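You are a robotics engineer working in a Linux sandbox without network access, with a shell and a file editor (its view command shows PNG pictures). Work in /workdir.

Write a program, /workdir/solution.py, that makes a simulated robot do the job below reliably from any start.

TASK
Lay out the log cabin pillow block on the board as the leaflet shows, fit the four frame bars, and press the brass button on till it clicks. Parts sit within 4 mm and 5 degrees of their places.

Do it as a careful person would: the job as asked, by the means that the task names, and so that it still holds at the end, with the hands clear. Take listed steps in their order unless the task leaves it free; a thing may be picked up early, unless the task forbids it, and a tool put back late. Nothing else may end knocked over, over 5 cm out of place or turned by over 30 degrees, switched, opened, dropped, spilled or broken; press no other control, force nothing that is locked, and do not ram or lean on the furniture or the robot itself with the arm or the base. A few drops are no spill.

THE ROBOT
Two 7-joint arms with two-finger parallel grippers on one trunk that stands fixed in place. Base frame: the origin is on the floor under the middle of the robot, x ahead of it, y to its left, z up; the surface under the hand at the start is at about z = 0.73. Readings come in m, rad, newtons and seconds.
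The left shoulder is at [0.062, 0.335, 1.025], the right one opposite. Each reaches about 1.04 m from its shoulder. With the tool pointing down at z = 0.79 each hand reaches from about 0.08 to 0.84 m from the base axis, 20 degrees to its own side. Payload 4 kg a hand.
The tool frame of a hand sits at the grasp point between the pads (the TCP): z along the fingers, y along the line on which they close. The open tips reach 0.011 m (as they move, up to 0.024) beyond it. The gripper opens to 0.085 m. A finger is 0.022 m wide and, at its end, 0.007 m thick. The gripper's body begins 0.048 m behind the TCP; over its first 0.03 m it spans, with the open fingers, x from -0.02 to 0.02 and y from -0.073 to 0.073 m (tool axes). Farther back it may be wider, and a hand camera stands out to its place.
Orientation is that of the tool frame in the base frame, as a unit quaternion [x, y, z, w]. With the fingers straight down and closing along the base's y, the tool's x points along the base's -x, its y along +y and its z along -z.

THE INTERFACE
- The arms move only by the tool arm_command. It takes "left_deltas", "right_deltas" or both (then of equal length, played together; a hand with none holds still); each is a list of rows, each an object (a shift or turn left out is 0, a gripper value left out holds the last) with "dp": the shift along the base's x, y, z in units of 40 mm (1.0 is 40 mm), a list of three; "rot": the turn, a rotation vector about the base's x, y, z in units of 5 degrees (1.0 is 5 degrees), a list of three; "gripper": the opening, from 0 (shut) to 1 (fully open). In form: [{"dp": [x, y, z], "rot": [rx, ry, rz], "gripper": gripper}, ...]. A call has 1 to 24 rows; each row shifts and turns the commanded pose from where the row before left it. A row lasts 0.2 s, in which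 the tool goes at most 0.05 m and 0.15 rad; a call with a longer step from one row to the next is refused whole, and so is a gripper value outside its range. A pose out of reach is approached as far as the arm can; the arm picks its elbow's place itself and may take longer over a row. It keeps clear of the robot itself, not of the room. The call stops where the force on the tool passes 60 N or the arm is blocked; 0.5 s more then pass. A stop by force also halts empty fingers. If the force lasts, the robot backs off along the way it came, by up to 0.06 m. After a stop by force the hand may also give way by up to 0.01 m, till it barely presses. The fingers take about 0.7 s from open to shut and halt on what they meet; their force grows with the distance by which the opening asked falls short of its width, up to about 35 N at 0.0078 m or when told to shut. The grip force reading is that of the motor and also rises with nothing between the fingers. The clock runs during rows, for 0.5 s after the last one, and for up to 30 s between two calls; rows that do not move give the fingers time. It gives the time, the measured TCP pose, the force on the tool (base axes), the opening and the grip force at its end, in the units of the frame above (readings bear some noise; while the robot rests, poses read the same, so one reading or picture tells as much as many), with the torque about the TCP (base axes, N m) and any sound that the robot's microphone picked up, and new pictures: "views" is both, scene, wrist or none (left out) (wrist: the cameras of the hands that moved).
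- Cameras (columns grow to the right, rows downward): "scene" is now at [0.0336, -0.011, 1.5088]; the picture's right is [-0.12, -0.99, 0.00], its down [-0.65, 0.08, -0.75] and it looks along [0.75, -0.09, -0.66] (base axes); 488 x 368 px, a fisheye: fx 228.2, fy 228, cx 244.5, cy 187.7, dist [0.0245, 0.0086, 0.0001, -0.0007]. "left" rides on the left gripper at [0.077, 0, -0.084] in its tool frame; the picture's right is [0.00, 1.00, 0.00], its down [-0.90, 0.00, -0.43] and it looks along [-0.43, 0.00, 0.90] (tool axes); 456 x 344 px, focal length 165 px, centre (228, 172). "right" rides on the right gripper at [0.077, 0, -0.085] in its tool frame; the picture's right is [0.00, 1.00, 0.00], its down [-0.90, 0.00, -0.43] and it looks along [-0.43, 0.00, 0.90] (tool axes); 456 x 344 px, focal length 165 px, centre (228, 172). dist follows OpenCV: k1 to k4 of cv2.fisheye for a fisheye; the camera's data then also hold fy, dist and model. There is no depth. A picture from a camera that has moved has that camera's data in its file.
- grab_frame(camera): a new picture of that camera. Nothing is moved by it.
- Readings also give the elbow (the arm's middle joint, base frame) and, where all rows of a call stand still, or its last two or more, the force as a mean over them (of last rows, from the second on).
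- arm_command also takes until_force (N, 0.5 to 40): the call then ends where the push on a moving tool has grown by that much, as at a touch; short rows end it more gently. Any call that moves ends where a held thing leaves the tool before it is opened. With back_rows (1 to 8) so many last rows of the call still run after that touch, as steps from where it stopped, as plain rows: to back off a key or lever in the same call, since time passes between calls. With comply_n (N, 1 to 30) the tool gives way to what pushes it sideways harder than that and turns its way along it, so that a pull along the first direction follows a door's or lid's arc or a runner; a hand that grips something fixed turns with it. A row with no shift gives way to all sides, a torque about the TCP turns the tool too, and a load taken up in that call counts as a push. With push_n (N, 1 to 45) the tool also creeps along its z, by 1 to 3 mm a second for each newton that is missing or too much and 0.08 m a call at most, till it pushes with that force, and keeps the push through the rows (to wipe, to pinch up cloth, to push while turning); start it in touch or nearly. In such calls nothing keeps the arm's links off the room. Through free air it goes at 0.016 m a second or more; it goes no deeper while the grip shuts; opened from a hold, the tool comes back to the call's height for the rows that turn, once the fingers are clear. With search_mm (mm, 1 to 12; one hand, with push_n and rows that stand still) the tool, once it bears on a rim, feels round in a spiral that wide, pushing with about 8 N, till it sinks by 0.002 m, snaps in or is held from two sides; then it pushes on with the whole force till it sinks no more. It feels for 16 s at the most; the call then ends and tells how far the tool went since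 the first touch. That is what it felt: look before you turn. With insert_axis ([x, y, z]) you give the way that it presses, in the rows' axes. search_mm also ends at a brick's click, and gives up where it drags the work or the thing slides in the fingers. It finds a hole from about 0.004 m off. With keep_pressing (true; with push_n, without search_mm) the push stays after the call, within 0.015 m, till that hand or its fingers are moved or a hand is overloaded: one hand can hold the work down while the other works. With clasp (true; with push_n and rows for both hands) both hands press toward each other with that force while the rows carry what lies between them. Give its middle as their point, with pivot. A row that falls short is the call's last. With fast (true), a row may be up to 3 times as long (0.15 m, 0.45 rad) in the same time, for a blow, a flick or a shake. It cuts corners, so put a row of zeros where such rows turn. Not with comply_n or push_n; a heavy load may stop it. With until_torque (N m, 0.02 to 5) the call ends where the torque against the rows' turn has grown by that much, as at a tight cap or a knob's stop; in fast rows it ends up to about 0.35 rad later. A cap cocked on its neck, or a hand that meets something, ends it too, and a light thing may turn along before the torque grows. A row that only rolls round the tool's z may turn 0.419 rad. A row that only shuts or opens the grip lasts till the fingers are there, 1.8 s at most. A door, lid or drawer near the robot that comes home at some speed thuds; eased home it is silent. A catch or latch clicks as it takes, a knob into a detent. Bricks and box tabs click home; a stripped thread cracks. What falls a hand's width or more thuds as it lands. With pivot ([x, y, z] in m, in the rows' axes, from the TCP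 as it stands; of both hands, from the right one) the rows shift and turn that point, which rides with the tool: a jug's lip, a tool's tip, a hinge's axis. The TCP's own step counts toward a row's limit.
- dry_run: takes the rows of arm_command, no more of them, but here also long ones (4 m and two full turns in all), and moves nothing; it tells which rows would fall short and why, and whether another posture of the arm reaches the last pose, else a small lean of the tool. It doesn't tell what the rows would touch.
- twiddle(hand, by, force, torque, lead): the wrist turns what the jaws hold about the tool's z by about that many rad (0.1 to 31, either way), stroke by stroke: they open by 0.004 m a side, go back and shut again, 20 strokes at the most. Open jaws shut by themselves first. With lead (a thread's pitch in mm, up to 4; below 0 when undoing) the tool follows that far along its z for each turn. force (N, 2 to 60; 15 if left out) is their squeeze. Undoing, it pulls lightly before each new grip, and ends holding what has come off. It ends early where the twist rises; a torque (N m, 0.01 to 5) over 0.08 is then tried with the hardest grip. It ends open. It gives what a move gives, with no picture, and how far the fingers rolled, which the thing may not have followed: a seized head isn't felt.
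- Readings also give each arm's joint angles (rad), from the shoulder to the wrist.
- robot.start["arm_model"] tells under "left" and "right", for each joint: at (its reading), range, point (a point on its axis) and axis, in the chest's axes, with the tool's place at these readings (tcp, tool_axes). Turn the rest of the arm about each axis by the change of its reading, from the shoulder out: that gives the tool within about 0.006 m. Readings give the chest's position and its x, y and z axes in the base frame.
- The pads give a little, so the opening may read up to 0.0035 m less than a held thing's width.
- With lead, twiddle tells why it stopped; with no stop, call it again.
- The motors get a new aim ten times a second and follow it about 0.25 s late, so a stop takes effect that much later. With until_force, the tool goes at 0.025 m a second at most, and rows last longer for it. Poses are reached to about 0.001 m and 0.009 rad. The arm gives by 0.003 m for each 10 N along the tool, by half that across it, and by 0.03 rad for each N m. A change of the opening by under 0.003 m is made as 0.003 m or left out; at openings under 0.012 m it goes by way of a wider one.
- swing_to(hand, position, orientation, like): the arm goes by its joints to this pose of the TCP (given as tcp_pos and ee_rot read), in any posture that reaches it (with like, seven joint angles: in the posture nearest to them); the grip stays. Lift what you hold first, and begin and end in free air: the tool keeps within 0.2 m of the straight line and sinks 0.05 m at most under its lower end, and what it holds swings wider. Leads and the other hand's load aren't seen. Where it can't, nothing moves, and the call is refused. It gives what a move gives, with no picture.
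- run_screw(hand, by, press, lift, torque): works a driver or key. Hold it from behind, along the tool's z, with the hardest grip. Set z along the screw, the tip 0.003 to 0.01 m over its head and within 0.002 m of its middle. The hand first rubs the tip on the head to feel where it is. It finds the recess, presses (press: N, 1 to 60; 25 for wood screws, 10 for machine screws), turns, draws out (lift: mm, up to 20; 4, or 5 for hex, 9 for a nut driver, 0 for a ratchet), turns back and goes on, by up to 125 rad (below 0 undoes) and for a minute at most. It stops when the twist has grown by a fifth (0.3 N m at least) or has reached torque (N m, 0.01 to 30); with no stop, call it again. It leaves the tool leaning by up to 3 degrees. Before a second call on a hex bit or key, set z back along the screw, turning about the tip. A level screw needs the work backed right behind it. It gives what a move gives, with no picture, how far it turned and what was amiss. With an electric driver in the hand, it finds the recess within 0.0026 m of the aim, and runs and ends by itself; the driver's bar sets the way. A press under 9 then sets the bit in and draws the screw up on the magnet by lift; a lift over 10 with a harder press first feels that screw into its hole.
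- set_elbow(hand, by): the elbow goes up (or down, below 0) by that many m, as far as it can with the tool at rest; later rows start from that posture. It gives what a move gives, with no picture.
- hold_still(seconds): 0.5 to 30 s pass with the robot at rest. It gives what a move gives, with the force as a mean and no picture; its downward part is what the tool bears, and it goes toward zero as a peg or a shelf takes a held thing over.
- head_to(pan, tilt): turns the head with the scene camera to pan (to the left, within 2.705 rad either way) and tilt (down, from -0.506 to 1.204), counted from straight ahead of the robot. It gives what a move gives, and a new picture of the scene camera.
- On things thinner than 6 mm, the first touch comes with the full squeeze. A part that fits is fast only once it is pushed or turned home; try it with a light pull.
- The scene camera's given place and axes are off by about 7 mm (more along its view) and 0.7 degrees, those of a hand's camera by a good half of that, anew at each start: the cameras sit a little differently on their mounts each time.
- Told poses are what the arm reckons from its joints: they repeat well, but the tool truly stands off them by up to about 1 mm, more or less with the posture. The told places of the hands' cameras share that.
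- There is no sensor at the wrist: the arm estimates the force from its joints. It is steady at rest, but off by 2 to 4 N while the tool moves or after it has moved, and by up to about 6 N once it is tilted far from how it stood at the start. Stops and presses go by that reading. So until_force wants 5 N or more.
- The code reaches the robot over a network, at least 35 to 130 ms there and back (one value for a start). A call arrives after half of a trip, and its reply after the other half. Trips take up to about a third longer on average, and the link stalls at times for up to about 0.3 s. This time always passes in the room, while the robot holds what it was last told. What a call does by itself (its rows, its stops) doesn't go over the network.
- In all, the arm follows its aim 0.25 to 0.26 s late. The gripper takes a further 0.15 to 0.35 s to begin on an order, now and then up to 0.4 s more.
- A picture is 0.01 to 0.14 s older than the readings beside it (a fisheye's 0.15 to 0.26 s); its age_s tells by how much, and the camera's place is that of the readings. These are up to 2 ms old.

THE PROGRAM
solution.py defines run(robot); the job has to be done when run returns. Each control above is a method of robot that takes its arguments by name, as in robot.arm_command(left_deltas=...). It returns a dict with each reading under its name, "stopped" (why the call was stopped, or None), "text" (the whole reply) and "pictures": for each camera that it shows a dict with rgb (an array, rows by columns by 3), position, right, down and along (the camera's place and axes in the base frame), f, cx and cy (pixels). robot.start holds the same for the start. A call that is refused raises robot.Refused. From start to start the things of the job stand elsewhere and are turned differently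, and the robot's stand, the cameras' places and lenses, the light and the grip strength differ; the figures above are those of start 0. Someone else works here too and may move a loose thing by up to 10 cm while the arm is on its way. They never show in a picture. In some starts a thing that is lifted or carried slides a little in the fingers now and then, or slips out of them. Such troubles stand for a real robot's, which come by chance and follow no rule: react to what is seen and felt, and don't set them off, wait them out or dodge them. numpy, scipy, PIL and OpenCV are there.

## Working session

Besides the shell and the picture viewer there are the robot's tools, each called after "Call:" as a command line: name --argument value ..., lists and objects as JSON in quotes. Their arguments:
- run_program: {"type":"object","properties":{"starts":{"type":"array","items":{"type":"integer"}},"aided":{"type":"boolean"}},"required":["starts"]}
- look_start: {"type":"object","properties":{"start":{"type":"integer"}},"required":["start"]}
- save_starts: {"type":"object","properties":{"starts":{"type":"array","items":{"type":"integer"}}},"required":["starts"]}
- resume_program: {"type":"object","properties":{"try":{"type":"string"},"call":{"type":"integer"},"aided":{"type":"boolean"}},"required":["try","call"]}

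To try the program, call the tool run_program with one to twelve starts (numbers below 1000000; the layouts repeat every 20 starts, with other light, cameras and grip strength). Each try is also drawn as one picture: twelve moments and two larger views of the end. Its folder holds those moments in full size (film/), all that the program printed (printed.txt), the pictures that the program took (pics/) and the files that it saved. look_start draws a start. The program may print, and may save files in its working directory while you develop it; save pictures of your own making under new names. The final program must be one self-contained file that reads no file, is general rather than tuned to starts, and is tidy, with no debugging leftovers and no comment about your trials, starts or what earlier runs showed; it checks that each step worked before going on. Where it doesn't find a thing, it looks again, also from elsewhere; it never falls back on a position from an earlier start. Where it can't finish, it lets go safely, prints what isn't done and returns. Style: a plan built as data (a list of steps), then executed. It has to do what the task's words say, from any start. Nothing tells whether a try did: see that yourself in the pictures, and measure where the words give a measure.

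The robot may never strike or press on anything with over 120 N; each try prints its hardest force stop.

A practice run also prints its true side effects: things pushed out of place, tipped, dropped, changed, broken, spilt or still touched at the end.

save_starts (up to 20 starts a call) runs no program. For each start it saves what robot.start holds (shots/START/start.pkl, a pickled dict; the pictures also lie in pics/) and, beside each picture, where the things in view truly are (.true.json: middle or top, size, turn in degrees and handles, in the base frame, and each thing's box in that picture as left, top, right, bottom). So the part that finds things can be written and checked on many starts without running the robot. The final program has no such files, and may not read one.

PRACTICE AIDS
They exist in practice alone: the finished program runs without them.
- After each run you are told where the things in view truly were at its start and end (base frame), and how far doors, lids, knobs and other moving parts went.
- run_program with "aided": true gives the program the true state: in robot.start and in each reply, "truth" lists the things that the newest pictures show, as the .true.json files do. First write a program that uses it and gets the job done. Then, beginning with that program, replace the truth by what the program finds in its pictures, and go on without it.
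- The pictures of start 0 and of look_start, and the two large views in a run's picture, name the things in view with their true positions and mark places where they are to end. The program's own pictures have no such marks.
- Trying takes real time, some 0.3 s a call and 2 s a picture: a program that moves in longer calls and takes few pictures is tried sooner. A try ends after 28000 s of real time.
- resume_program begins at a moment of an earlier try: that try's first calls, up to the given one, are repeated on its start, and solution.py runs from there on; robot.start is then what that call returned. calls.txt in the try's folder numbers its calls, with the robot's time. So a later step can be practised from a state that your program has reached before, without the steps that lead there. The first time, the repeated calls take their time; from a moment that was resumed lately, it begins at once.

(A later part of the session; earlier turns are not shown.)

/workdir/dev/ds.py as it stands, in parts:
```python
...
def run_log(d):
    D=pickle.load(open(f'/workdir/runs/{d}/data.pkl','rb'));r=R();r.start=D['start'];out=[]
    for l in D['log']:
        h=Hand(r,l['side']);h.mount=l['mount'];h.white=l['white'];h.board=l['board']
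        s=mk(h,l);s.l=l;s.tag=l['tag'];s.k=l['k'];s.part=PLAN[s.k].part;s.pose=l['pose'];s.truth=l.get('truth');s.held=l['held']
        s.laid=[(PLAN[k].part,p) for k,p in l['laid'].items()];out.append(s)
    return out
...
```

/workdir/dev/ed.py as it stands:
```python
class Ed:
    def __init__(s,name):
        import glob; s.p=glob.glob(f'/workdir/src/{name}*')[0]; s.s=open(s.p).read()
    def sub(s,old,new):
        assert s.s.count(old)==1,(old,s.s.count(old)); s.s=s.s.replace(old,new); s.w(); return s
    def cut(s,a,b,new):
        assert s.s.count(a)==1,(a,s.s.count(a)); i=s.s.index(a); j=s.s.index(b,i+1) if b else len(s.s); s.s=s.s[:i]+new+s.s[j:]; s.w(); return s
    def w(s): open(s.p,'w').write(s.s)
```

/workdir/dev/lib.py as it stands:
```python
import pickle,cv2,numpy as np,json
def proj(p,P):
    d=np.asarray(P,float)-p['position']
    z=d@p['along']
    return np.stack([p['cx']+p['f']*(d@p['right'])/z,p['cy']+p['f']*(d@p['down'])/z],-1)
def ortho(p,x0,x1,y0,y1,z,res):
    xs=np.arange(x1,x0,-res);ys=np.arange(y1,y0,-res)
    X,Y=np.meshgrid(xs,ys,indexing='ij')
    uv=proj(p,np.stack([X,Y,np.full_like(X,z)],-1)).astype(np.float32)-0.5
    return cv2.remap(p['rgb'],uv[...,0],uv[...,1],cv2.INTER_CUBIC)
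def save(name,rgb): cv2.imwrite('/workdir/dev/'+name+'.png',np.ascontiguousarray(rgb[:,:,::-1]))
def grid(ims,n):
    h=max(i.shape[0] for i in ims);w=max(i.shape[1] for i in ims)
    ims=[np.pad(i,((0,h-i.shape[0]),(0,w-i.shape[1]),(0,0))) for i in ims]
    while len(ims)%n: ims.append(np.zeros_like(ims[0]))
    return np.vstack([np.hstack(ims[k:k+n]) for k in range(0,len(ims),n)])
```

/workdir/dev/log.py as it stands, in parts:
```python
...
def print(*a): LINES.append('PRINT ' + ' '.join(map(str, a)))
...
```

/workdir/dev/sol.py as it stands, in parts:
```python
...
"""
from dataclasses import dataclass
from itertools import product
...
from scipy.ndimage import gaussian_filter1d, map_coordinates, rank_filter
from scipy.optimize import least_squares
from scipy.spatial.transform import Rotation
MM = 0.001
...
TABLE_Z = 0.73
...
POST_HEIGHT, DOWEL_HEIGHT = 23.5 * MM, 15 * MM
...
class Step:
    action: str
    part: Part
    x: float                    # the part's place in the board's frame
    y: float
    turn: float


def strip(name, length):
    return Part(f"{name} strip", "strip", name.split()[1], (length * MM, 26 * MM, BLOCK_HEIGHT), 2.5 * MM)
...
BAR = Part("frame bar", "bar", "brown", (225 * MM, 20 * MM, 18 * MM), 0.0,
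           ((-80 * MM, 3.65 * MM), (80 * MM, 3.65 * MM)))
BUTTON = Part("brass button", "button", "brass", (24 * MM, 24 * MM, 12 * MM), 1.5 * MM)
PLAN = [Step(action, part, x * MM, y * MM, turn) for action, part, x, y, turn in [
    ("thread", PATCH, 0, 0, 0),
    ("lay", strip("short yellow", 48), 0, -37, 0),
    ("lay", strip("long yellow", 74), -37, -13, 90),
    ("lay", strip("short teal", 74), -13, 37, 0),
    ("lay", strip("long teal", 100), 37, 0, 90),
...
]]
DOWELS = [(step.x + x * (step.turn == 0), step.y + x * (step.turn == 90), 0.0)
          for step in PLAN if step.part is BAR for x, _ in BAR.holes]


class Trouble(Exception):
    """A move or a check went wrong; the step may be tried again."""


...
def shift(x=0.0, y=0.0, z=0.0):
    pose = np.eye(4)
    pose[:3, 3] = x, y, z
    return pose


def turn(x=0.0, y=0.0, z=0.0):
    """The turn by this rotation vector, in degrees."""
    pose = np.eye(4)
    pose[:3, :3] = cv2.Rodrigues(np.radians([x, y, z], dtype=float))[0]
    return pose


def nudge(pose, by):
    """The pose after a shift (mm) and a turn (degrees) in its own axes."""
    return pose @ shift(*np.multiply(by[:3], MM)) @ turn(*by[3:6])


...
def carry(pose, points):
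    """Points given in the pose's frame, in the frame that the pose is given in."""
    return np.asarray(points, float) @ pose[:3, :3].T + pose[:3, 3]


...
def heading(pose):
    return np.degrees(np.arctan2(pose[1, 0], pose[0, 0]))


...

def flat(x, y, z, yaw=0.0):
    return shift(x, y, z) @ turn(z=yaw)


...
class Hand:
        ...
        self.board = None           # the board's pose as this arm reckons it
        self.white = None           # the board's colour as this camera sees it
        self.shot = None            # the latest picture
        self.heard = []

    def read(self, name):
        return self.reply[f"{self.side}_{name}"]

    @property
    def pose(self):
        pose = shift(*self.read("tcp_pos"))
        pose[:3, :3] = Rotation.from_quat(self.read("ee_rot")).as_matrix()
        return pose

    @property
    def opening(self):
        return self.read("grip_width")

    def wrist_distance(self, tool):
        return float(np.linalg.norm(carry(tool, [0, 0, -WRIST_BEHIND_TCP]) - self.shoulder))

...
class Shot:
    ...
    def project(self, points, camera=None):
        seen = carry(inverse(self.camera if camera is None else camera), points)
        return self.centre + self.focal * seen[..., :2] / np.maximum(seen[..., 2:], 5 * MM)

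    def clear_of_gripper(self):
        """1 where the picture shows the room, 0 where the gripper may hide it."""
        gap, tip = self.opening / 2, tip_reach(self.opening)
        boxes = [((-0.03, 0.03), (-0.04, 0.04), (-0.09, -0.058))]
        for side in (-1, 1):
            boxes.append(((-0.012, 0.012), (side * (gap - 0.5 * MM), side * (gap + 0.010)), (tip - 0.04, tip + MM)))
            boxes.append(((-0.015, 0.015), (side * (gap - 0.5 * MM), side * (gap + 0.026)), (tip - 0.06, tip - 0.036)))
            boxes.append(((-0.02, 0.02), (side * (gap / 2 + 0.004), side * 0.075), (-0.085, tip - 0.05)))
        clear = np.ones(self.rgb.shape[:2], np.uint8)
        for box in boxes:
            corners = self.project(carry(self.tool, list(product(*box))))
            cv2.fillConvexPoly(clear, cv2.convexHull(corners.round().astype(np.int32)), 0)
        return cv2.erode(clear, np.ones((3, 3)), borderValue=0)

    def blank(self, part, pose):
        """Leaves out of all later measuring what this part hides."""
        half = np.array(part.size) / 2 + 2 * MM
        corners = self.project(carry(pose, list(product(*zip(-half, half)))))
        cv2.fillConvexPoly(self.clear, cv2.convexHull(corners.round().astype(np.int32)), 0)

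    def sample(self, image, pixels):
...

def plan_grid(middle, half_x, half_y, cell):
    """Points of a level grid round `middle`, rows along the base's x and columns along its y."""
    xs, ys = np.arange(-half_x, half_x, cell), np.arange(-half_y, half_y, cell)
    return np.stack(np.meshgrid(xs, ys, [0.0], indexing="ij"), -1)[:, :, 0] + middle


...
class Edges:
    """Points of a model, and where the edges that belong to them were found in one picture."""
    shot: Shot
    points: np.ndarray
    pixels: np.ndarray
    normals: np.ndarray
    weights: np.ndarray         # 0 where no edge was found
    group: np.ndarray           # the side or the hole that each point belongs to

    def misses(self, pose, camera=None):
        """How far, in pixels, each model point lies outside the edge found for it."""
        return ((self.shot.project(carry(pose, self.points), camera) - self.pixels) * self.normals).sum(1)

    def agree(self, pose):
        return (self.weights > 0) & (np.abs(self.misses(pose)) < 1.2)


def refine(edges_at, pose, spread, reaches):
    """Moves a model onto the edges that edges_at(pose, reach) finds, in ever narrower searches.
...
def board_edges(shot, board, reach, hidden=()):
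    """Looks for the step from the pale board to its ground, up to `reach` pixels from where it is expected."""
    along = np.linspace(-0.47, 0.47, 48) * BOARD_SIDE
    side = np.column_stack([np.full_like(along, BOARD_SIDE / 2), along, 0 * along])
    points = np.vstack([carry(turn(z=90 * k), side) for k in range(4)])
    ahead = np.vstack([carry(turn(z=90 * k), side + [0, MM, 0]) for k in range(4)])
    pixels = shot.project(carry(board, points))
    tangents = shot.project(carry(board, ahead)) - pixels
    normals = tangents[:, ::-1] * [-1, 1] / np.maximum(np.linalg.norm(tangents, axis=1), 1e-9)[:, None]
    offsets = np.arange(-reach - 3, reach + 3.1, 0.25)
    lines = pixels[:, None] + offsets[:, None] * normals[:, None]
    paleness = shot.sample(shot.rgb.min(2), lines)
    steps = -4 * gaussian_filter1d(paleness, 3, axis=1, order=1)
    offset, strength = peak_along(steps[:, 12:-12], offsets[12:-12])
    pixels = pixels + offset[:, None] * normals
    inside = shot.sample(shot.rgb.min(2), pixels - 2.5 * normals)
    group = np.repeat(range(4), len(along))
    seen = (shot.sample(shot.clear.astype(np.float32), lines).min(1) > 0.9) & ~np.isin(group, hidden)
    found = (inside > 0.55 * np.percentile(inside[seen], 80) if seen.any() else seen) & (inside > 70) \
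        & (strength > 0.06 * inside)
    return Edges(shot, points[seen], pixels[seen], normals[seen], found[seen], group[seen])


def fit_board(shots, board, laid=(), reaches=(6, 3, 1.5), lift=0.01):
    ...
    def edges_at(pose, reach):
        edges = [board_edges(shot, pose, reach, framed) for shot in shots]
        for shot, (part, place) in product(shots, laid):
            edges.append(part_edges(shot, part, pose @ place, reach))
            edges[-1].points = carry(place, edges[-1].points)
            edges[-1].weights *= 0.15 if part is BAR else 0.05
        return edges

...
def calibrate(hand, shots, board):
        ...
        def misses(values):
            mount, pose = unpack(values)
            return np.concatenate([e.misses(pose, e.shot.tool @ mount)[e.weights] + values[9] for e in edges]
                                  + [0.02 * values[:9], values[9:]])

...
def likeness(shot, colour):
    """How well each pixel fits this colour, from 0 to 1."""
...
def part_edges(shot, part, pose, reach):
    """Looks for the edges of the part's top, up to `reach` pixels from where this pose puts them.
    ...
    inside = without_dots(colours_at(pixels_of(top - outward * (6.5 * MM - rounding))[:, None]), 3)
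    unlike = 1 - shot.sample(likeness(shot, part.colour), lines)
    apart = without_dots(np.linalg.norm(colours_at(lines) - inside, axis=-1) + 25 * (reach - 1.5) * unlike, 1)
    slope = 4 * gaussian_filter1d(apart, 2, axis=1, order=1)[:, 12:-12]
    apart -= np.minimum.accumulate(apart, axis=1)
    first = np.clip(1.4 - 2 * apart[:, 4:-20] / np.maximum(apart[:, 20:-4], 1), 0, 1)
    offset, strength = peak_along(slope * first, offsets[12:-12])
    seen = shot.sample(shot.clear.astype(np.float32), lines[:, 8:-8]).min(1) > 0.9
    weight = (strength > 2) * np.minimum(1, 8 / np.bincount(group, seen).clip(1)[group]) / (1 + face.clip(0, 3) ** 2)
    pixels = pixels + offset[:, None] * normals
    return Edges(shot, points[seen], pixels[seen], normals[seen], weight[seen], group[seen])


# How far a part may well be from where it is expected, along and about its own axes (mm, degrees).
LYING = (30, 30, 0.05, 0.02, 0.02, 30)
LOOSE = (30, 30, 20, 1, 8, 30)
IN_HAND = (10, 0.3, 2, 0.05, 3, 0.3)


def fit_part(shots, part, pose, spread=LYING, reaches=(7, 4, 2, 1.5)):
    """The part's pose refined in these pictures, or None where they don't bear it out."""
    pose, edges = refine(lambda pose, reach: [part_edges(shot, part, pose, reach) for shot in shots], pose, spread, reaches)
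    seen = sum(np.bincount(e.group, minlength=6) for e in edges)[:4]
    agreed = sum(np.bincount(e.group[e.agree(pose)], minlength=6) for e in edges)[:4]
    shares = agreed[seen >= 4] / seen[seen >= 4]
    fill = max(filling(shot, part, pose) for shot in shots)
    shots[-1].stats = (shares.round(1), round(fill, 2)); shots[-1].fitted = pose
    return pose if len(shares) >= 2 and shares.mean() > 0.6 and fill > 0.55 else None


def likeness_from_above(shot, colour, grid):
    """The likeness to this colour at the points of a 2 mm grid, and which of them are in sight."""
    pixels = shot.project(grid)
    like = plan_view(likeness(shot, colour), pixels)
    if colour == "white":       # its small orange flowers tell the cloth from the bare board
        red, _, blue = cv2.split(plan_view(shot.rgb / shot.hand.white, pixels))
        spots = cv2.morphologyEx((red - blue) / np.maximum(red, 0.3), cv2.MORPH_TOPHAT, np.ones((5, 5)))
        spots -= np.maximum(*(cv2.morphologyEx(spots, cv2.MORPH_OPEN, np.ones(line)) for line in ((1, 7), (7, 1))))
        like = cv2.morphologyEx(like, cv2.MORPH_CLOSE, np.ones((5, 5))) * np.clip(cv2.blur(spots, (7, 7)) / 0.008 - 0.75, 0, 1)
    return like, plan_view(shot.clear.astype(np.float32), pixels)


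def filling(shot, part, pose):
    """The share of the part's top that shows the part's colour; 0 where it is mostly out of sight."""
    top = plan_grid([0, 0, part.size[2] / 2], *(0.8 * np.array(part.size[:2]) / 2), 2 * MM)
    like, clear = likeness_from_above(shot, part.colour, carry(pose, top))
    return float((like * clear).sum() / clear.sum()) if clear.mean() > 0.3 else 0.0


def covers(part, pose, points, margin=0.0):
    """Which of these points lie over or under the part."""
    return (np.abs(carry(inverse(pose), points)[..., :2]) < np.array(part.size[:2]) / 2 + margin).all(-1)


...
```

```bash
cd /workdir/dev; cat > o1.py <<'EOF'
from ds import *
import sys,time
def tint(shot, part, pose):
    if part.colour != "white":
        return cv2.morphologyEx(likeness(shot, part.colour), cv2.MORPH_CLOSE, np.ones((5, 5)))
    grid = plan_grid(pose[:3, 3], 0.15, 0.15, 2 * MM)
    like, _ = likeness_from_above(shot, part.colour, grid)
    corners = np.float32([(0, 0), (0, 10), (10, 10), (10, 0)]) + len(grid) // 2
    warp = cv2.getPerspectiveTransform(corners, np.float32([shot.project(grid[int(y), int(x)]) for x, y in corners]))
    return cv2.warpPerspective(like, warp, shot.clear.shape[::-1])
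def fit_outline(shots, part, pose):
    half = np.array(part.size) / 2 - 0.3 * part.rounding
    sums = [np.cumsum((tint(shot, part, pose) - 0.5) * shot.clear, axis=1) for shot in shots]
    square = np.array([(1, 1, 1), (1, -1, 1), (1, -1, -1), (1, 1, -1), (1, 1, 1)], float)
    ring = np.column_stack([np.interp(np.linspace(0, 4, 49), range(5), square[:, k]) for k in range(3)])
    faces = np.array([np.roll(ring * [sign, sign, 1], axis, axis=1) for axis in range(3) for sign in (1, -1)]) * half
    def cover(values):
        turns = pose[:3, :3] @ Rotation.from_rotvec(values[:, 3:], degrees=True).as_matrix()
        points = np.einsum("nij,fpj->nfpi", turns, faces) + (pose[:3, 3] + values[:, :3] * MM)[:, None, None]
        shares = []
        for shot, summed in zip(shots, sums):
            pixels = shot.project(points)
            middles, rises = (pixels[:, :, 1:] + pixels[:, :, :-1]) / 2, np.diff(pixels[..., 1])
            areas = (middles[..., 0] * rises).sum(-1)
            inside = (map_coordinates(summed, [middles[..., 1], middles[..., 0] - 0.5], order=1, mode="nearest") * rises*((middles[...,1]>0)&(middles[...,1]<len(summed)))).sum(-1)
            shares.append((-(inside * (areas < 0)).sum(1), -(areas * (areas < 0)).sum(1)))
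        sunk = (TABLE_Z - 2 * MM - points[..., 2].min((1, 2))).clip(0)
        return np.array(shares), sunk
    random = np.random.default_rng(0)
    middle, spread = np.zeros(6), np.diag([8, 8, 10, 20, 15, 6]) ** 2.0
    norm = cover(middle[None])[0][:, 1]
    for _ in range(25):
        values = random.multivariate_normal(middle, spread, 150)
        shares, sunk = cover(values)
        score = (shares[:, 0] / norm).mean(0) - 10 * sunk - 0.0003*np.linalg.norm(values[:,3:5],axis=1)
        best = values[np.argsort(-score)[:25]]
        spread = 0.5 * spread + 0.5 * (best - middle).T @ (best - middle) / len(best)
        middle = best.mean(0)
    shares, _ = cover(middle[None])
    return (shares[:, 0] / shares[:, 1]).ravel() + 0.5, shift(*middle[:3] * MM) @ pose @ turn(*middle[3:])
def box(s,part,P,k):
    im=cv2.resize(s.rgb.astype(np.uint8),None,fx=k,fy=k,interpolation=cv2.INTER_CUBIC)
    h=np.array(part.size)/2;C=np.array(list(product(*zip(-h,h))));p=((s.project(carry(P,C))+.5)*k-.5).round().astype(int)
    for i in range(8):
        for b in (1,2,4):
            if not i&b: cv2.line(im,tuple(p[i]),tuple(p[i|b]),(0,255,255) if i&1 else (255,0,255),1)
    c=p.mean(0).astype(int);return np.pad(im,((200,200),(200,200),(0,0)))[c[1]:c[1]+400,c[0]:c[0]+400]
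def desc(P): return f"{(P[:3,3]*1000).round(1)} yaw {heading(P):.0f} pitch {np.degrees(np.arcsin(P[2,0])):.0f} roll {np.degrees(np.arctan2(P[2,1],P[2,2])):.0f}"
if __name__=='__main__':
    ims=[]
    for run,pairs in (('017_start6',[(3,4),(5,6)]),('017_start8',[(58,59),(55,56),(53,54)]),('017_start3',[(88,89),(90,91)])):
        S=run_log(run)
        for a,b in pairs:
            s=S[b];P=s.pose;t0=time.time()
            t=min(s.truth,key=lambda t:np.linalg.norm(t['centre']-P[:3,3])+10*abs(t['size'][0]-s.part.size[0]))
            f,Q=fit_outline([S[a],s],s.part,flat(*P[:3,3],heading(P)))
            print(run,a,b,S[a].tag,s.tag,'true',t['centre'],t['yaw'],t['tilt'],'was',desc(P));print('   outline',f.round(2),desc(Q),round(time.time()-t0,1))
            R=fit_part([S[a],s],s.part,Q,(10,10,10,10,8,10),(4,2,1.5));print('   edges',s.stats,desc(s.fitted))
            if (a,b) in ((3,4),(58,59),(88,89)): ims+=[box(S[a],s.part,Q,2.5),box(s,s.part,Q,2.5)]
    lib.save('t',lib.grid(ims,3))
EOF
python3 o1.py
```

```text
017_start6 3 4 view loose true [0.474, -0.079, 0.75] -169.0 35 was [471.9 -78.9 737.9] yaw 11 pitch -0 roll 0
   outline [0.98 0.98] [473.8 -79.9 751. ] yaw 11 pitch 1 roll 34 0.2
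   edges (array([1., 0., 1., 1.]), 0.93) [473.5 -78.8 751.2] yaw 11 pitch 1 roll 34
017_start6 5 6 view loose true [0.474, -0.079, 0.75] -169.0 35 was [471.  -78.4 737.9] yaw 11 pitch -0 roll -0
   outline [0.99 0.98] [473.8 -79.3 752. ] yaw 13 pitch 0 roll 34 0.2
   edges (array([1., 0., 1., 1.]), 0.94) [473.5 -78.5 751.8] yaw 11 pitch 1 roll 34
017_start8 58 59 view loose true [0.385, -0.078, 0.766] -175.0 0 was [383.7 -78.1 768.5] yaw -176 pitch 4 roll 0
   outline [0.91 0.96] [382.4 -79.3 772.7] yaw -174 pitch 6 roll -19 0.2
   edges (array([0.4, 0.9, 0.9, 0.1]), 1.0) [384.  -75.4 780.1] yaw -177 pitch 7 roll -37
017_start8 55 56 view loose true [0.25, 0.247, 0.745] -90.0 0 was [249.4 245.7 744.9] yaw 90 pitch -0 roll 0
   outline [0.95 0.98] [249.1 249.2 750.5] yaw 90 pitch -3 roll 8 0.2
   edges (array([1., 1., 1., 1.]), 1.0) [249.2 245.8 744.4] yaw 90 pitch -1 roll 2
017_start8 53 54 view loose true [0.455, -0.003, 0.75] -89.0 0 was [454.7  -3.2 749.9] yaw 91 pitch -0 roll 0
   outline [1.34 1.36] [454.8 -10.  750.8] yaw 93 pitch 8 roll -18 0.2
   edges (array([1., 1., 1., 1.]), 0.99) [454.9  -3.4 748.2] yaw 91 pitch -1 roll -2
017_start3 88 89 view loose true [0.542, 0.075, 0.751] -89.0 0 was [472.9 335.8 756. ] yaw 89 pitch 6 roll -0
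   outline [0.91 0.7 ] [473.9 329.6 744. ] yaw 89 pitch 2 roll -4 0.2
   edges (array([1., 1., 1., 1.]), 0.94) [473.2 329.6 748.5] yaw 89 pitch 2 roll 1
017_start3 90 91 view loose true [0.542, 0.075, 0.751] -89.0 0 was [473.  335.4 754. ] yaw 89 pitch 5 roll 0
   outline [0.91 0.84] [473.  326.8 743.4] yaw 88 pitch 2 roll 4 0.2
   edges (array([1., 1., 1., 1.]), 0.95) [472.9 329.4 748.3] yaw 89 pitch 2 roll 2
```

```bash
cd /workdir/dev; cat > e.py <<'EOF'
from ed import Ed
Ed('00').sub("from scipy.optimize import least_squares","from scipy.optimize import differential_evolution, least_squares").sub("from dataclasses import dataclass","from dataclasses import dataclass, field")
Ed('10').sub("""    turn: float

""","""    turn: float
    z: float = 0.0              # of its underside

""").sub('''class Trouble(Exception):''','''PINS = [(0.0, 0.0, POST_HEIGHT)] + [(x, y, DOWEL_HEIGHT) for x, y in DOWELS]


class Trouble(Exception):''').sub("""(step.turn == 90), 0.0)
          for step in PLAN if step.part is BAR for x, _ in BAR.holes]

""","""(step.turn == 90))
          for step in PLAN if step.part is BAR for x, _ in BAR.holes]""")
Ed('20').sub('''def flat(''','''def tilt_of(pose):
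    """How far the pose's z axis stands from the vertical."""
    return np.degrees(np.arccos(min(1.0, abs(pose[2, 2]))))


def flat(''')
Ed('40').sub('''        half = np.array(part.size) / 2 + 2 * MM
        corners = self.project(carry(pose, list(product(*zip(-half, half)))))
        cv2.fillConvexPoly(self.clear, cv2.convexHull(corners.round().astype(np.int32)), 0)
''','''        self.clear[self.outline(carry(pose, corners_of(part, 2 * MM))) > 0] = 0

    def outline(self, corners):
        """1 where the picture shows the solid that has these corners."""
        hull = cv2.convexHull((16 * self.project(corners)).astype(np.int32))
        return cv2.fillConvexPoly(np.zeros(self.rgb.shape[:2], np.uint8), hull, 1, shift=4)
''').sub('''        clear = np.ones(self.rgb.shape[:2], np.uint8)
        for box in boxes:
            corners = self.project(carry(self.tool, list(product(*box))))
            cv2.fillConvexPoly(clear, cv2.convexHull(corners.round().astype(np.int32)), 0)
        return cv2.erode(clear, np.ones((3, 3)), borderValue=0)
''','''        hidden = np.max([self.outline(carry(self.tool, list(product(*box)))) for box in boxes], axis=0)
        return cv2.erode(1 - hidden, np.ones((3, 3)), borderValue=0)
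''').sub('''def plan_grid(''','''def corners_of(part, margin=0.0):
    half = np.array(part.size) / 2 + margin
    return np.array(list(product(*zip(-half, half))))


def plan_grid(''')
Ed('60').cut("# How far a part may well be","def likeness_from_above",'''# How far a part may well be from where it is expected, along and about its own axes (mm, degrees).
LYING = (30, 30, 0.05, 0.02, 0.02, 30)
LOOSE = (30, 30, 20, 1, 8, 30)
TUMBLED = (10, 10, 10, 8, 8, 10)
IN_HAND = (10, 0.3, 2, 0.05, 3, 0.3)
FAIR, GOOD = 0.6, 0.9           # qualities of a fit


def fit_part(shots, part, pose, spread=LYING, reaches=(7, 4, 2, 1.5)):
    """Refines the part's pose in these pictures. Returns how well they bear it out, from 0 to 1, and the pose."""
    pose, edges = refine(lambda pose, reach: [part_edges(shot, part, pose, reach) for shot in shots], pose, spread, reaches)
    seen = sum(np.bincount(e.group, minlength=6) for e in edges)[:4]
    agreed = sum(np.bincount(e.group[e.agree(pose)], minlength=6) for e in edges)[:4]
    shares = agreed[seen >= 4] / seen[seen >= 4]
    fill = max(filling(shot, part, pose) for shot in shots)
    shots[-1].stats = (shares.round(1), round(fill, 2)); shots[-1].fitted = pose
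    return shares.mean() if len(shares) >= 2 and fill > 0.55 else 0.0, pose


def fit_outline(shots, part, pose):
    """The pose near this one, however tilted, in which the part best covers its colour in the pictures."""
    corners = corners_of(part, -0.3 * part.rounding)
    gains = [(tint(shot, part, pose) - 0.5) * shot.clear / max(1, shot.outline(carry(pose, corners)).sum()) for shot in shots]

    def cost(values):
        solid = carry(nudge(pose, values), corners)
        masks = [shot.outline(solid) for shot in shots]
        gain = np.mean([cv2.mean(gain, mask)[0] * cv2.countNonZero(mask) for gain, mask in zip(gains, masks)])
        return 10 * max(0.0, TABLE_Z - 2 * MM - solid[:, 2].min()) + 0.0003 * np.hypot(*values[3:5]) - gain

    pitch = np.degrees(np.arcsin(min(0.9, 45 * MM / part.size[0])))
    bounds = [(-reach, reach) for reach in (20, 20, 25, 100 if part.kind == "strip" else 60, pitch, 25)]
    return nudge(pose, differential_evolution(cost, bounds, x0=np.zeros(6), popsize=8, maxiter=60, seed=0, polish=False).x)


def measure_part(shots, part, pose):
    """The pose of a part that may lie anyhow, from pictures of two sides, or None where they don't show it."""
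    quality, fitted = fit_part(shots, part, pose, LOOSE)
    if quality < GOOD and part is not BUTTON:
        rough = fit_outline(shots, part, flat(*pose[:3, 3], heading(pose)))
        other, tumbled = fit_part(shots, part, rough, TUMBLED, (4, 2, 1.5))
        shots[-1].stats = (round(quality, 2), round(other, 2), round(filling(shots[-1], part, rough), 2), round(tilt_of(rough)))
        if other > max(quality + 0.04, FAIR):
            return tumbled
        if quality < FAIR and min(filling(shot, part, rough) for shot in shots) > 0.85:
            return rough
    return fitted if quality > FAIR else None


''').sub('''def filling(''','''def tint(shot, part, pose):
    """The likeness of each pixel to the cloth or wood of a part that lies about there, with its pattern filled in."""
    if part.colour != "white":
        return cv2.morphologyEx(likeness(shot, part.colour), cv2.MORPH_CLOSE, np.ones((5, 5)))
    grid = plan_grid(pose[:3, 3], 0.15, 0.15, 2 * MM)
    cells = np.array([(0, 0), (0, 10), (10, 10), (10, 0)]) + len(grid) // 2
    warp = cv2.getPerspectiveTransform(np.float32(cells), np.float32(shot.project(grid[cells[:, 1], cells[:, 0]])))
    return cv2.warpPerspective(likeness_from_above(shot, part.colour, grid)[0], warp, shot.clear.shape[::-1])


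def filling(''')
EOF
python3 e.py; cd ..; cat src/[0-7]*.py > dev/sol.py; cd dev; cat > o2.py <<'EOF'
from ds import *
import time
from o1 import desc
import sol
for run,pairs in (('017_start6',[(3,4),(5,6)]),('017_start8',[(58,59),(55,56),(53,54)]),('017_start3',[(88,89),(90,91)])):
    S=run_log(run)
    for a,b in pairs:
        s=S[b];P=s.pose;t0=time.time()
        t=min(s.truth,key=lambda t:np.linalg.norm(t['centre']-P[:3,3])+10*abs(t['size'][0]-s.part.size[0]))
        Q=sol.fit_outline([S[a],s],s.part,flat(*P[:3,3],heading(P)));t1=time.time()
        print(run,a,b,'true',t['centre'],t['yaw'],t['tilt'],'outline',desc(Q),round(t1-t0,1))
        R=measure_part([S[a],s],s.part,P);print('   ',s.stats,desc(R))
EOF
python3 o2.py
```

```text
017_start6 3 4 true [0.474, -0.079, 0.75] -169.0 35 outline [474.3 -80.1 750.3] yaw 12 pitch 0 roll 35 0.3
    (np.float64(0.7), np.float64(0.75), 0.92, 35) [473.6 -78.8 751.2] yaw 11 pitch 1 roll 34
017_start6 5 6 true [0.474, -0.079, 0.75] -169.0 35 outline [473.7 -79.7 750.1] yaw 10 pitch -2 roll 36 0.4
    (np.float64(0.74), np.float64(0.75), 0.93, 36) [471.3 -78.3 739.3] yaw 11 pitch -1 roll 1
017_start8 58 59 true [0.385, -0.078, 0.766] -175.0 0 outline [383.3 -79.  768.1] yaw -175 pitch 5 roll 2 0.3
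    (np.float64(0.79), np.float64(0.8), 0.98, 5) [383.9 -77.6 768.4] yaw -176 pitch 4 roll 0
017_start8 55 56 true [0.25, 0.247, 0.745] -90.0 0 outline [248.6 245.5 742.6] yaw 90 pitch -0 roll 6 0.3
    (array([1., 1., 1., 1.]), 1.0) [249.3 245.8 744.3] yaw 90 pitch -1 roll 0
017_start8 53 54 true [0.455, -0.003, 0.75] -89.0 0 outline [454.6  -4.3 744.8] yaw 92 pitch 1 roll -6 0.2
    (array([1. , 0.9, 1. , 1. ]), 0.99) [454.7  -3.4 747.8] yaw 91 pitch -1 roll 0
017_start3 88 89 true [0.542, 0.075, 0.751] -89.0 0 outline [474.3 335.8 739.6] yaw 89 pitch 1 roll -5 0.3
    (array([1. , 0.9, 1. , 0.8]), 0.89) [472.8 335.9 755.2] yaw 89 pitch 5 roll -0
017_start3 90 91 true [0.542, 0.075, 0.751] -89.0 0 outline [475.  338.1 739.8] yaw 89 pitch 0 roll -5 0.4
    (np.float64(0.88), np.float64(1.0), 0.9, 5) [473.6 335.5 745.7] yaw 89 pitch 0 roll -1
```

```bash
cd /workdir/dev; cat > e.py <<'EOF'
from ed import Ed
Ed('40').sub('''    weights: np.ndarray         # 0 where no edge was found
''','''    found: np.ndarray           # whether there was any edge
    trust: np.ndarray           # how much each point counts
''').sub('''    def misses(self, pose, camera=None):''','''    @property
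    def weights(self):
        return self.found * self.trust

    def misses(self, pose, camera=None):''').sub("(self.weights > 0) & (np","self.found & (np")
Ed('50').sub("found[seen], group[seen])","found[seen], np.ones(seen.sum()), group[seen])").sub("edges[-1].weights *=","edges[-1].trust *=").sub("e.shot.tool @ mount)[e.weights]","e.shot.tool @ mount)[e.found]")
Ed('60').sub('''    weight = (strength > 2) * np.minimum(1, 8 / np.bincount(group, seen).clip(1)[group]) / (1 + face.clip(0, 3) ** 2)
''','''    trust = np.minimum(1, 8 / np.bincount(group, seen).clip(1)[group]) / (1 + face.clip(0, 3) ** 2)
''').sub("normals[seen], weight[seen], group[seen])","normals[seen], strength[seen] > 2, trust[seen], group[seen])")
Ed('60').cut("    seen = sum(np.bincount(e.group, minlength=6)","def likeness_from_above",'''    seen = sum(np.bincount(e.group, e.trust, minlength=6) for e in edges)
    agreed = sum(np.bincount(e.group, e.trust * e.agree(pose), minlength=6) for e in edges)
    counts = np.sqrt(seen) * [1, 1, 1, 1, 0.5, 0.5]
    quality = (counts * agreed / seen.clip(1e-9)).sum() / counts.sum().clip(1e-9)
    fill = max(filling(shot, part, pose) for shot in shots)
    shots[-1].stats = (round(quality, 2), round(fill, 2)); shots[-1].fitted = pose
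    return quality if (seen[:4] > 0.4).sum() >= 2 and fill > 0.55 else 0.0, pose


def outline_rating(shots, part, near):
    """A rating of poses near this one: by how much of the part's colour its outline takes in, and how little else."""
    corners = corners_of(part, -0.3 * part.rounding)
    gains = [(2 * tint(shot, part, near) - 1) * shot.clear / max(1, shot.outline(carry(near, corners)).sum()) for shot in shots]

    def rating(pose):
        solid = carry(pose, corners)
        masks = [shot.outline(solid) for shot in shots]
        gain = np.mean([cv2.mean(gain, mask)[0] * cv2.countNonZero(mask) for gain, mask in zip(gains, masks)])
        return gain - 20 * max(0.0, TABLE_Z - 2 * MM - solid[:, 2].min()) - 0.0006 * tilt_of(pose)

    return rating


def measure_part(shots, part, near):
    """The pose of a part that may lie anyhow, from pictures of two sides, or None where they don't show it."""
    fits = [fit_part(shots, part, near, LOOSE)]
    if part is not BUTTON:
        near = flat(*near[:3, 3], heading(near))
        rating = outline_rating(shots, part, near)
        pitch = np.degrees(np.arcsin(min(0.9, 45 * MM / part.size[0])))
        bounds = [(-reach, reach) for reach in (20, 20, 25, 100 if part.kind == "strip" else 60, pitch, 25)]
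        rough = nudge(near, differential_evolution(lambda by: -rating(nudge(near, by)), bounds, x0=np.zeros(6), popsize=8,
                                                   maxiter=60, seed=0, polish=False).x)
        fits.append(fit_part(shots, part, rough, TUMBLED, (4, 2, 1.5)))
        shots[-1].stats = [(round(q, 2), round(rating(p), 2), round(tilt_of(p))) for q, p in fits] + [(round(filling(shots[-1], part, rough), 2), round(rating(rough), 2), round(tilt_of(rough)))]
        shots[-1].fits = fits + [(0, rough)]
        if fits[1][0] + rating(fits[1][1]) > fits[0][0] + rating(fits[0][1]) + 0.06:
            fits.reverse()
        if fits[0][0] < FAIR and min(filling(shot, part, rough) for shot in shots) > 0.85:
            return rough
    return fits[0][1] if fits[0][0] > FAIR else None


''')
EOF
python3 e.py; cd ..; cat src/[0-7]*.py > dev/sol.py; cd dev; cat > o3.py <<'EOF'
from ds import *
import sys,glob,os
from o1 import desc
from multiprocessing import Pool
def one(run):
    S=run_log(run);out=[];Q=[]
    for a in range(len(S)-1):
        v,s=S[a],S[a+1]
        if v.tag!='view' or s.tag!='loose' or v.pose is None or not s.truth or s.part is BUTTON: continue
        R=measure_part([v,s],s.part,v.pose);P=R if R is not None else v.pose
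        t=min(s.truth,key=lambda t:np.linalg.norm(t['centre']-P[:3,3])+10*abs(t['size'][0]-s.part.size[0]))
        e=(P[:3,3]-t['centre'])*1000;known=np.abs(e).max()<40
        Q.append((s.fits[0][0],R is s.fits[1][1]))
        if R is None or (known and (np.abs(e[:2]).max()>3.5 or abs(e[2])>4.5 or abs(tilt_of(P)-t['tilt'])>7)) or (R is not s.fits[0][1]):
            out.append(f"{run} {a} k{s.k} {s.part.colour} e{e.round()} tilt {tilt_of(P):.0f}/{t['tilt']} pick {[R is f[1] for f in s.fits]} {s.stats}".replace('np.float64','').replace('False','-'))
    return out,Q
runs=[os.path.basename(d) for p in sys.argv[1:] for d in sorted(glob.glob(f'/workdir/runs/{p}*'))]
with Pool(8) as p: res=p.map(one,runs)
for o,_ in res: print('\n'.join(o[:9]))
Q=np.array(sum([q for _,q in res],[]));print(len(Q),np.percentile(Q[:,0],[1,5,25,50]),Q[:,1].mean())
EOF
nproc; time python3 o3.py 014 017
```

```text
2
014_start2 64 k11 green e[ 53. -73.  -1.] tilt 2/0 pick [-, -, -] [((0.54), (-0.09), 0), ((0.4), (-0.69), 88), (0.0, (0.02), 85)]
014_start2 67 k11 green e[ 0.  0. -0.] tilt 1/0 pick [-, True, -] [((0.58), (0.89), 2), ((0.88), (1.0), 1), (0.94, (1.02), 5)]
014_start2 82 k13 brown e[24. 10.  1.] tilt 0/0 pick [True, -, -] [((0.99), (0.7), 0), ((0.99), (0.7), 0), (0.97, (0.74), 6)]
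014_start3 67 k13 brown e[93. 18. -0.] tilt 0/0 pick [-, -, -] [((0.52), (-0.16), 1), ((0.32), (-0.1), 2), (0.0, (-0.06), 4)]


017_start3 88 k15 brown e[-68. 261.  -5.] tilt 0/0 pick [-, True, -] [((0.82), (0.33), 6), ((1.0), (0.4), 0), (0.9, (0.45), 6)]
017_start3 90 k15 brown e[-68. 260.  -5.] tilt 1/0 pick [-, True, -] [((0.78), (0.36), 5), ((1.0), (0.43), 1), (0.9, (0.48), 6)]
017_start3 92 k15 brown e[-69. 261.  -6.] tilt 0/0 pick [-, True, -] [((0.8), (0.35), 5), ((1.0), (0.42), 0), (0.87, (0.47), 5)]
017_start3 94 k15 brown e[-72. 261.  -6.] tilt 1/0 pick [-, True, -] [((0.8), (0.36), 5), ((1.0), (0.43), 1), (0.92, (0.49), 4)]

017_start6 3 k0 red e[-0.  0.  1.] tilt 34/35 pick [-, True, -] [((0.65), (0.7), 1), ((0.92), (0.83), 34), (0.92, (0.87), 35)]
017_start6 5 k0 red e[-0.  1.  2.] tilt 34/35 pick [-, True, -] [((0.73), (0.69), 1), ((0.91), (0.82), 34), (0.94, (0.86), 36)]
017_start6 7 k0 red e[-0.  1.  2.] tilt 35/36 pick [-, True, -] [((0.73), (0.67), 2), ((0.91), (0.81), 35), (0.93, (0.85), 35)]
017_start6 9 k0 red e[-0. -0.  1.] tilt 34/36 pick [-, True, -] [((0.69), (0.66), 3), ((0.91), (0.82), 34), (0.92, (0.86), 37)]
017_start6 11 k0 red e[-0. -0.  2.] tilt 35/36 pick [-, True, -] [((0.74), (0.67), 3), ((0.91), (0.82), 35), (0.94, (0.86), 37)]
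017_start6 13 k0 red e[-0. -0.  2.] tilt 34/36 pick [-, True, -] [((0.75), (0.67), 2), ((0.91), (0.82), 34), (0.93, (0.86), 38)]
017_start6 15 k0 red e[-0.  0.  1.] tilt 35/36 pick [-, True, -] [((0.72), (0.66), 3), ((0.92), (0.81), 35), (0.94, (0.85), 36)]
017_start6 17 k0 red e[-0. -0.  1.] tilt 35/36 pick [-, True, -] [((0.69), (0.67), 2), ((0.9), (0.83), 35), (0.93, (0.87), 37)]
017_start6 19 k0 red e[-0. -0.  1.] tilt 35/36 pick [-, True, -] [((0.64), (0.65), 2), ((0.91), (0.81), 35), (0.94, (0.85), 37)]


017_start9 76 k13 brown e[23. 10.  2.] tilt 0/0 pick [True, -, -] [((1.0), (0.67), 0), ((1.0), (0.67), 1), (0.98, (0.72), 9)]
368 [0.56061637 0.64258107 0.94740005 0.98761922] 0.15217391304347827
real	1m20.966s
user	2m33.175s
sys	0m4.203s
```

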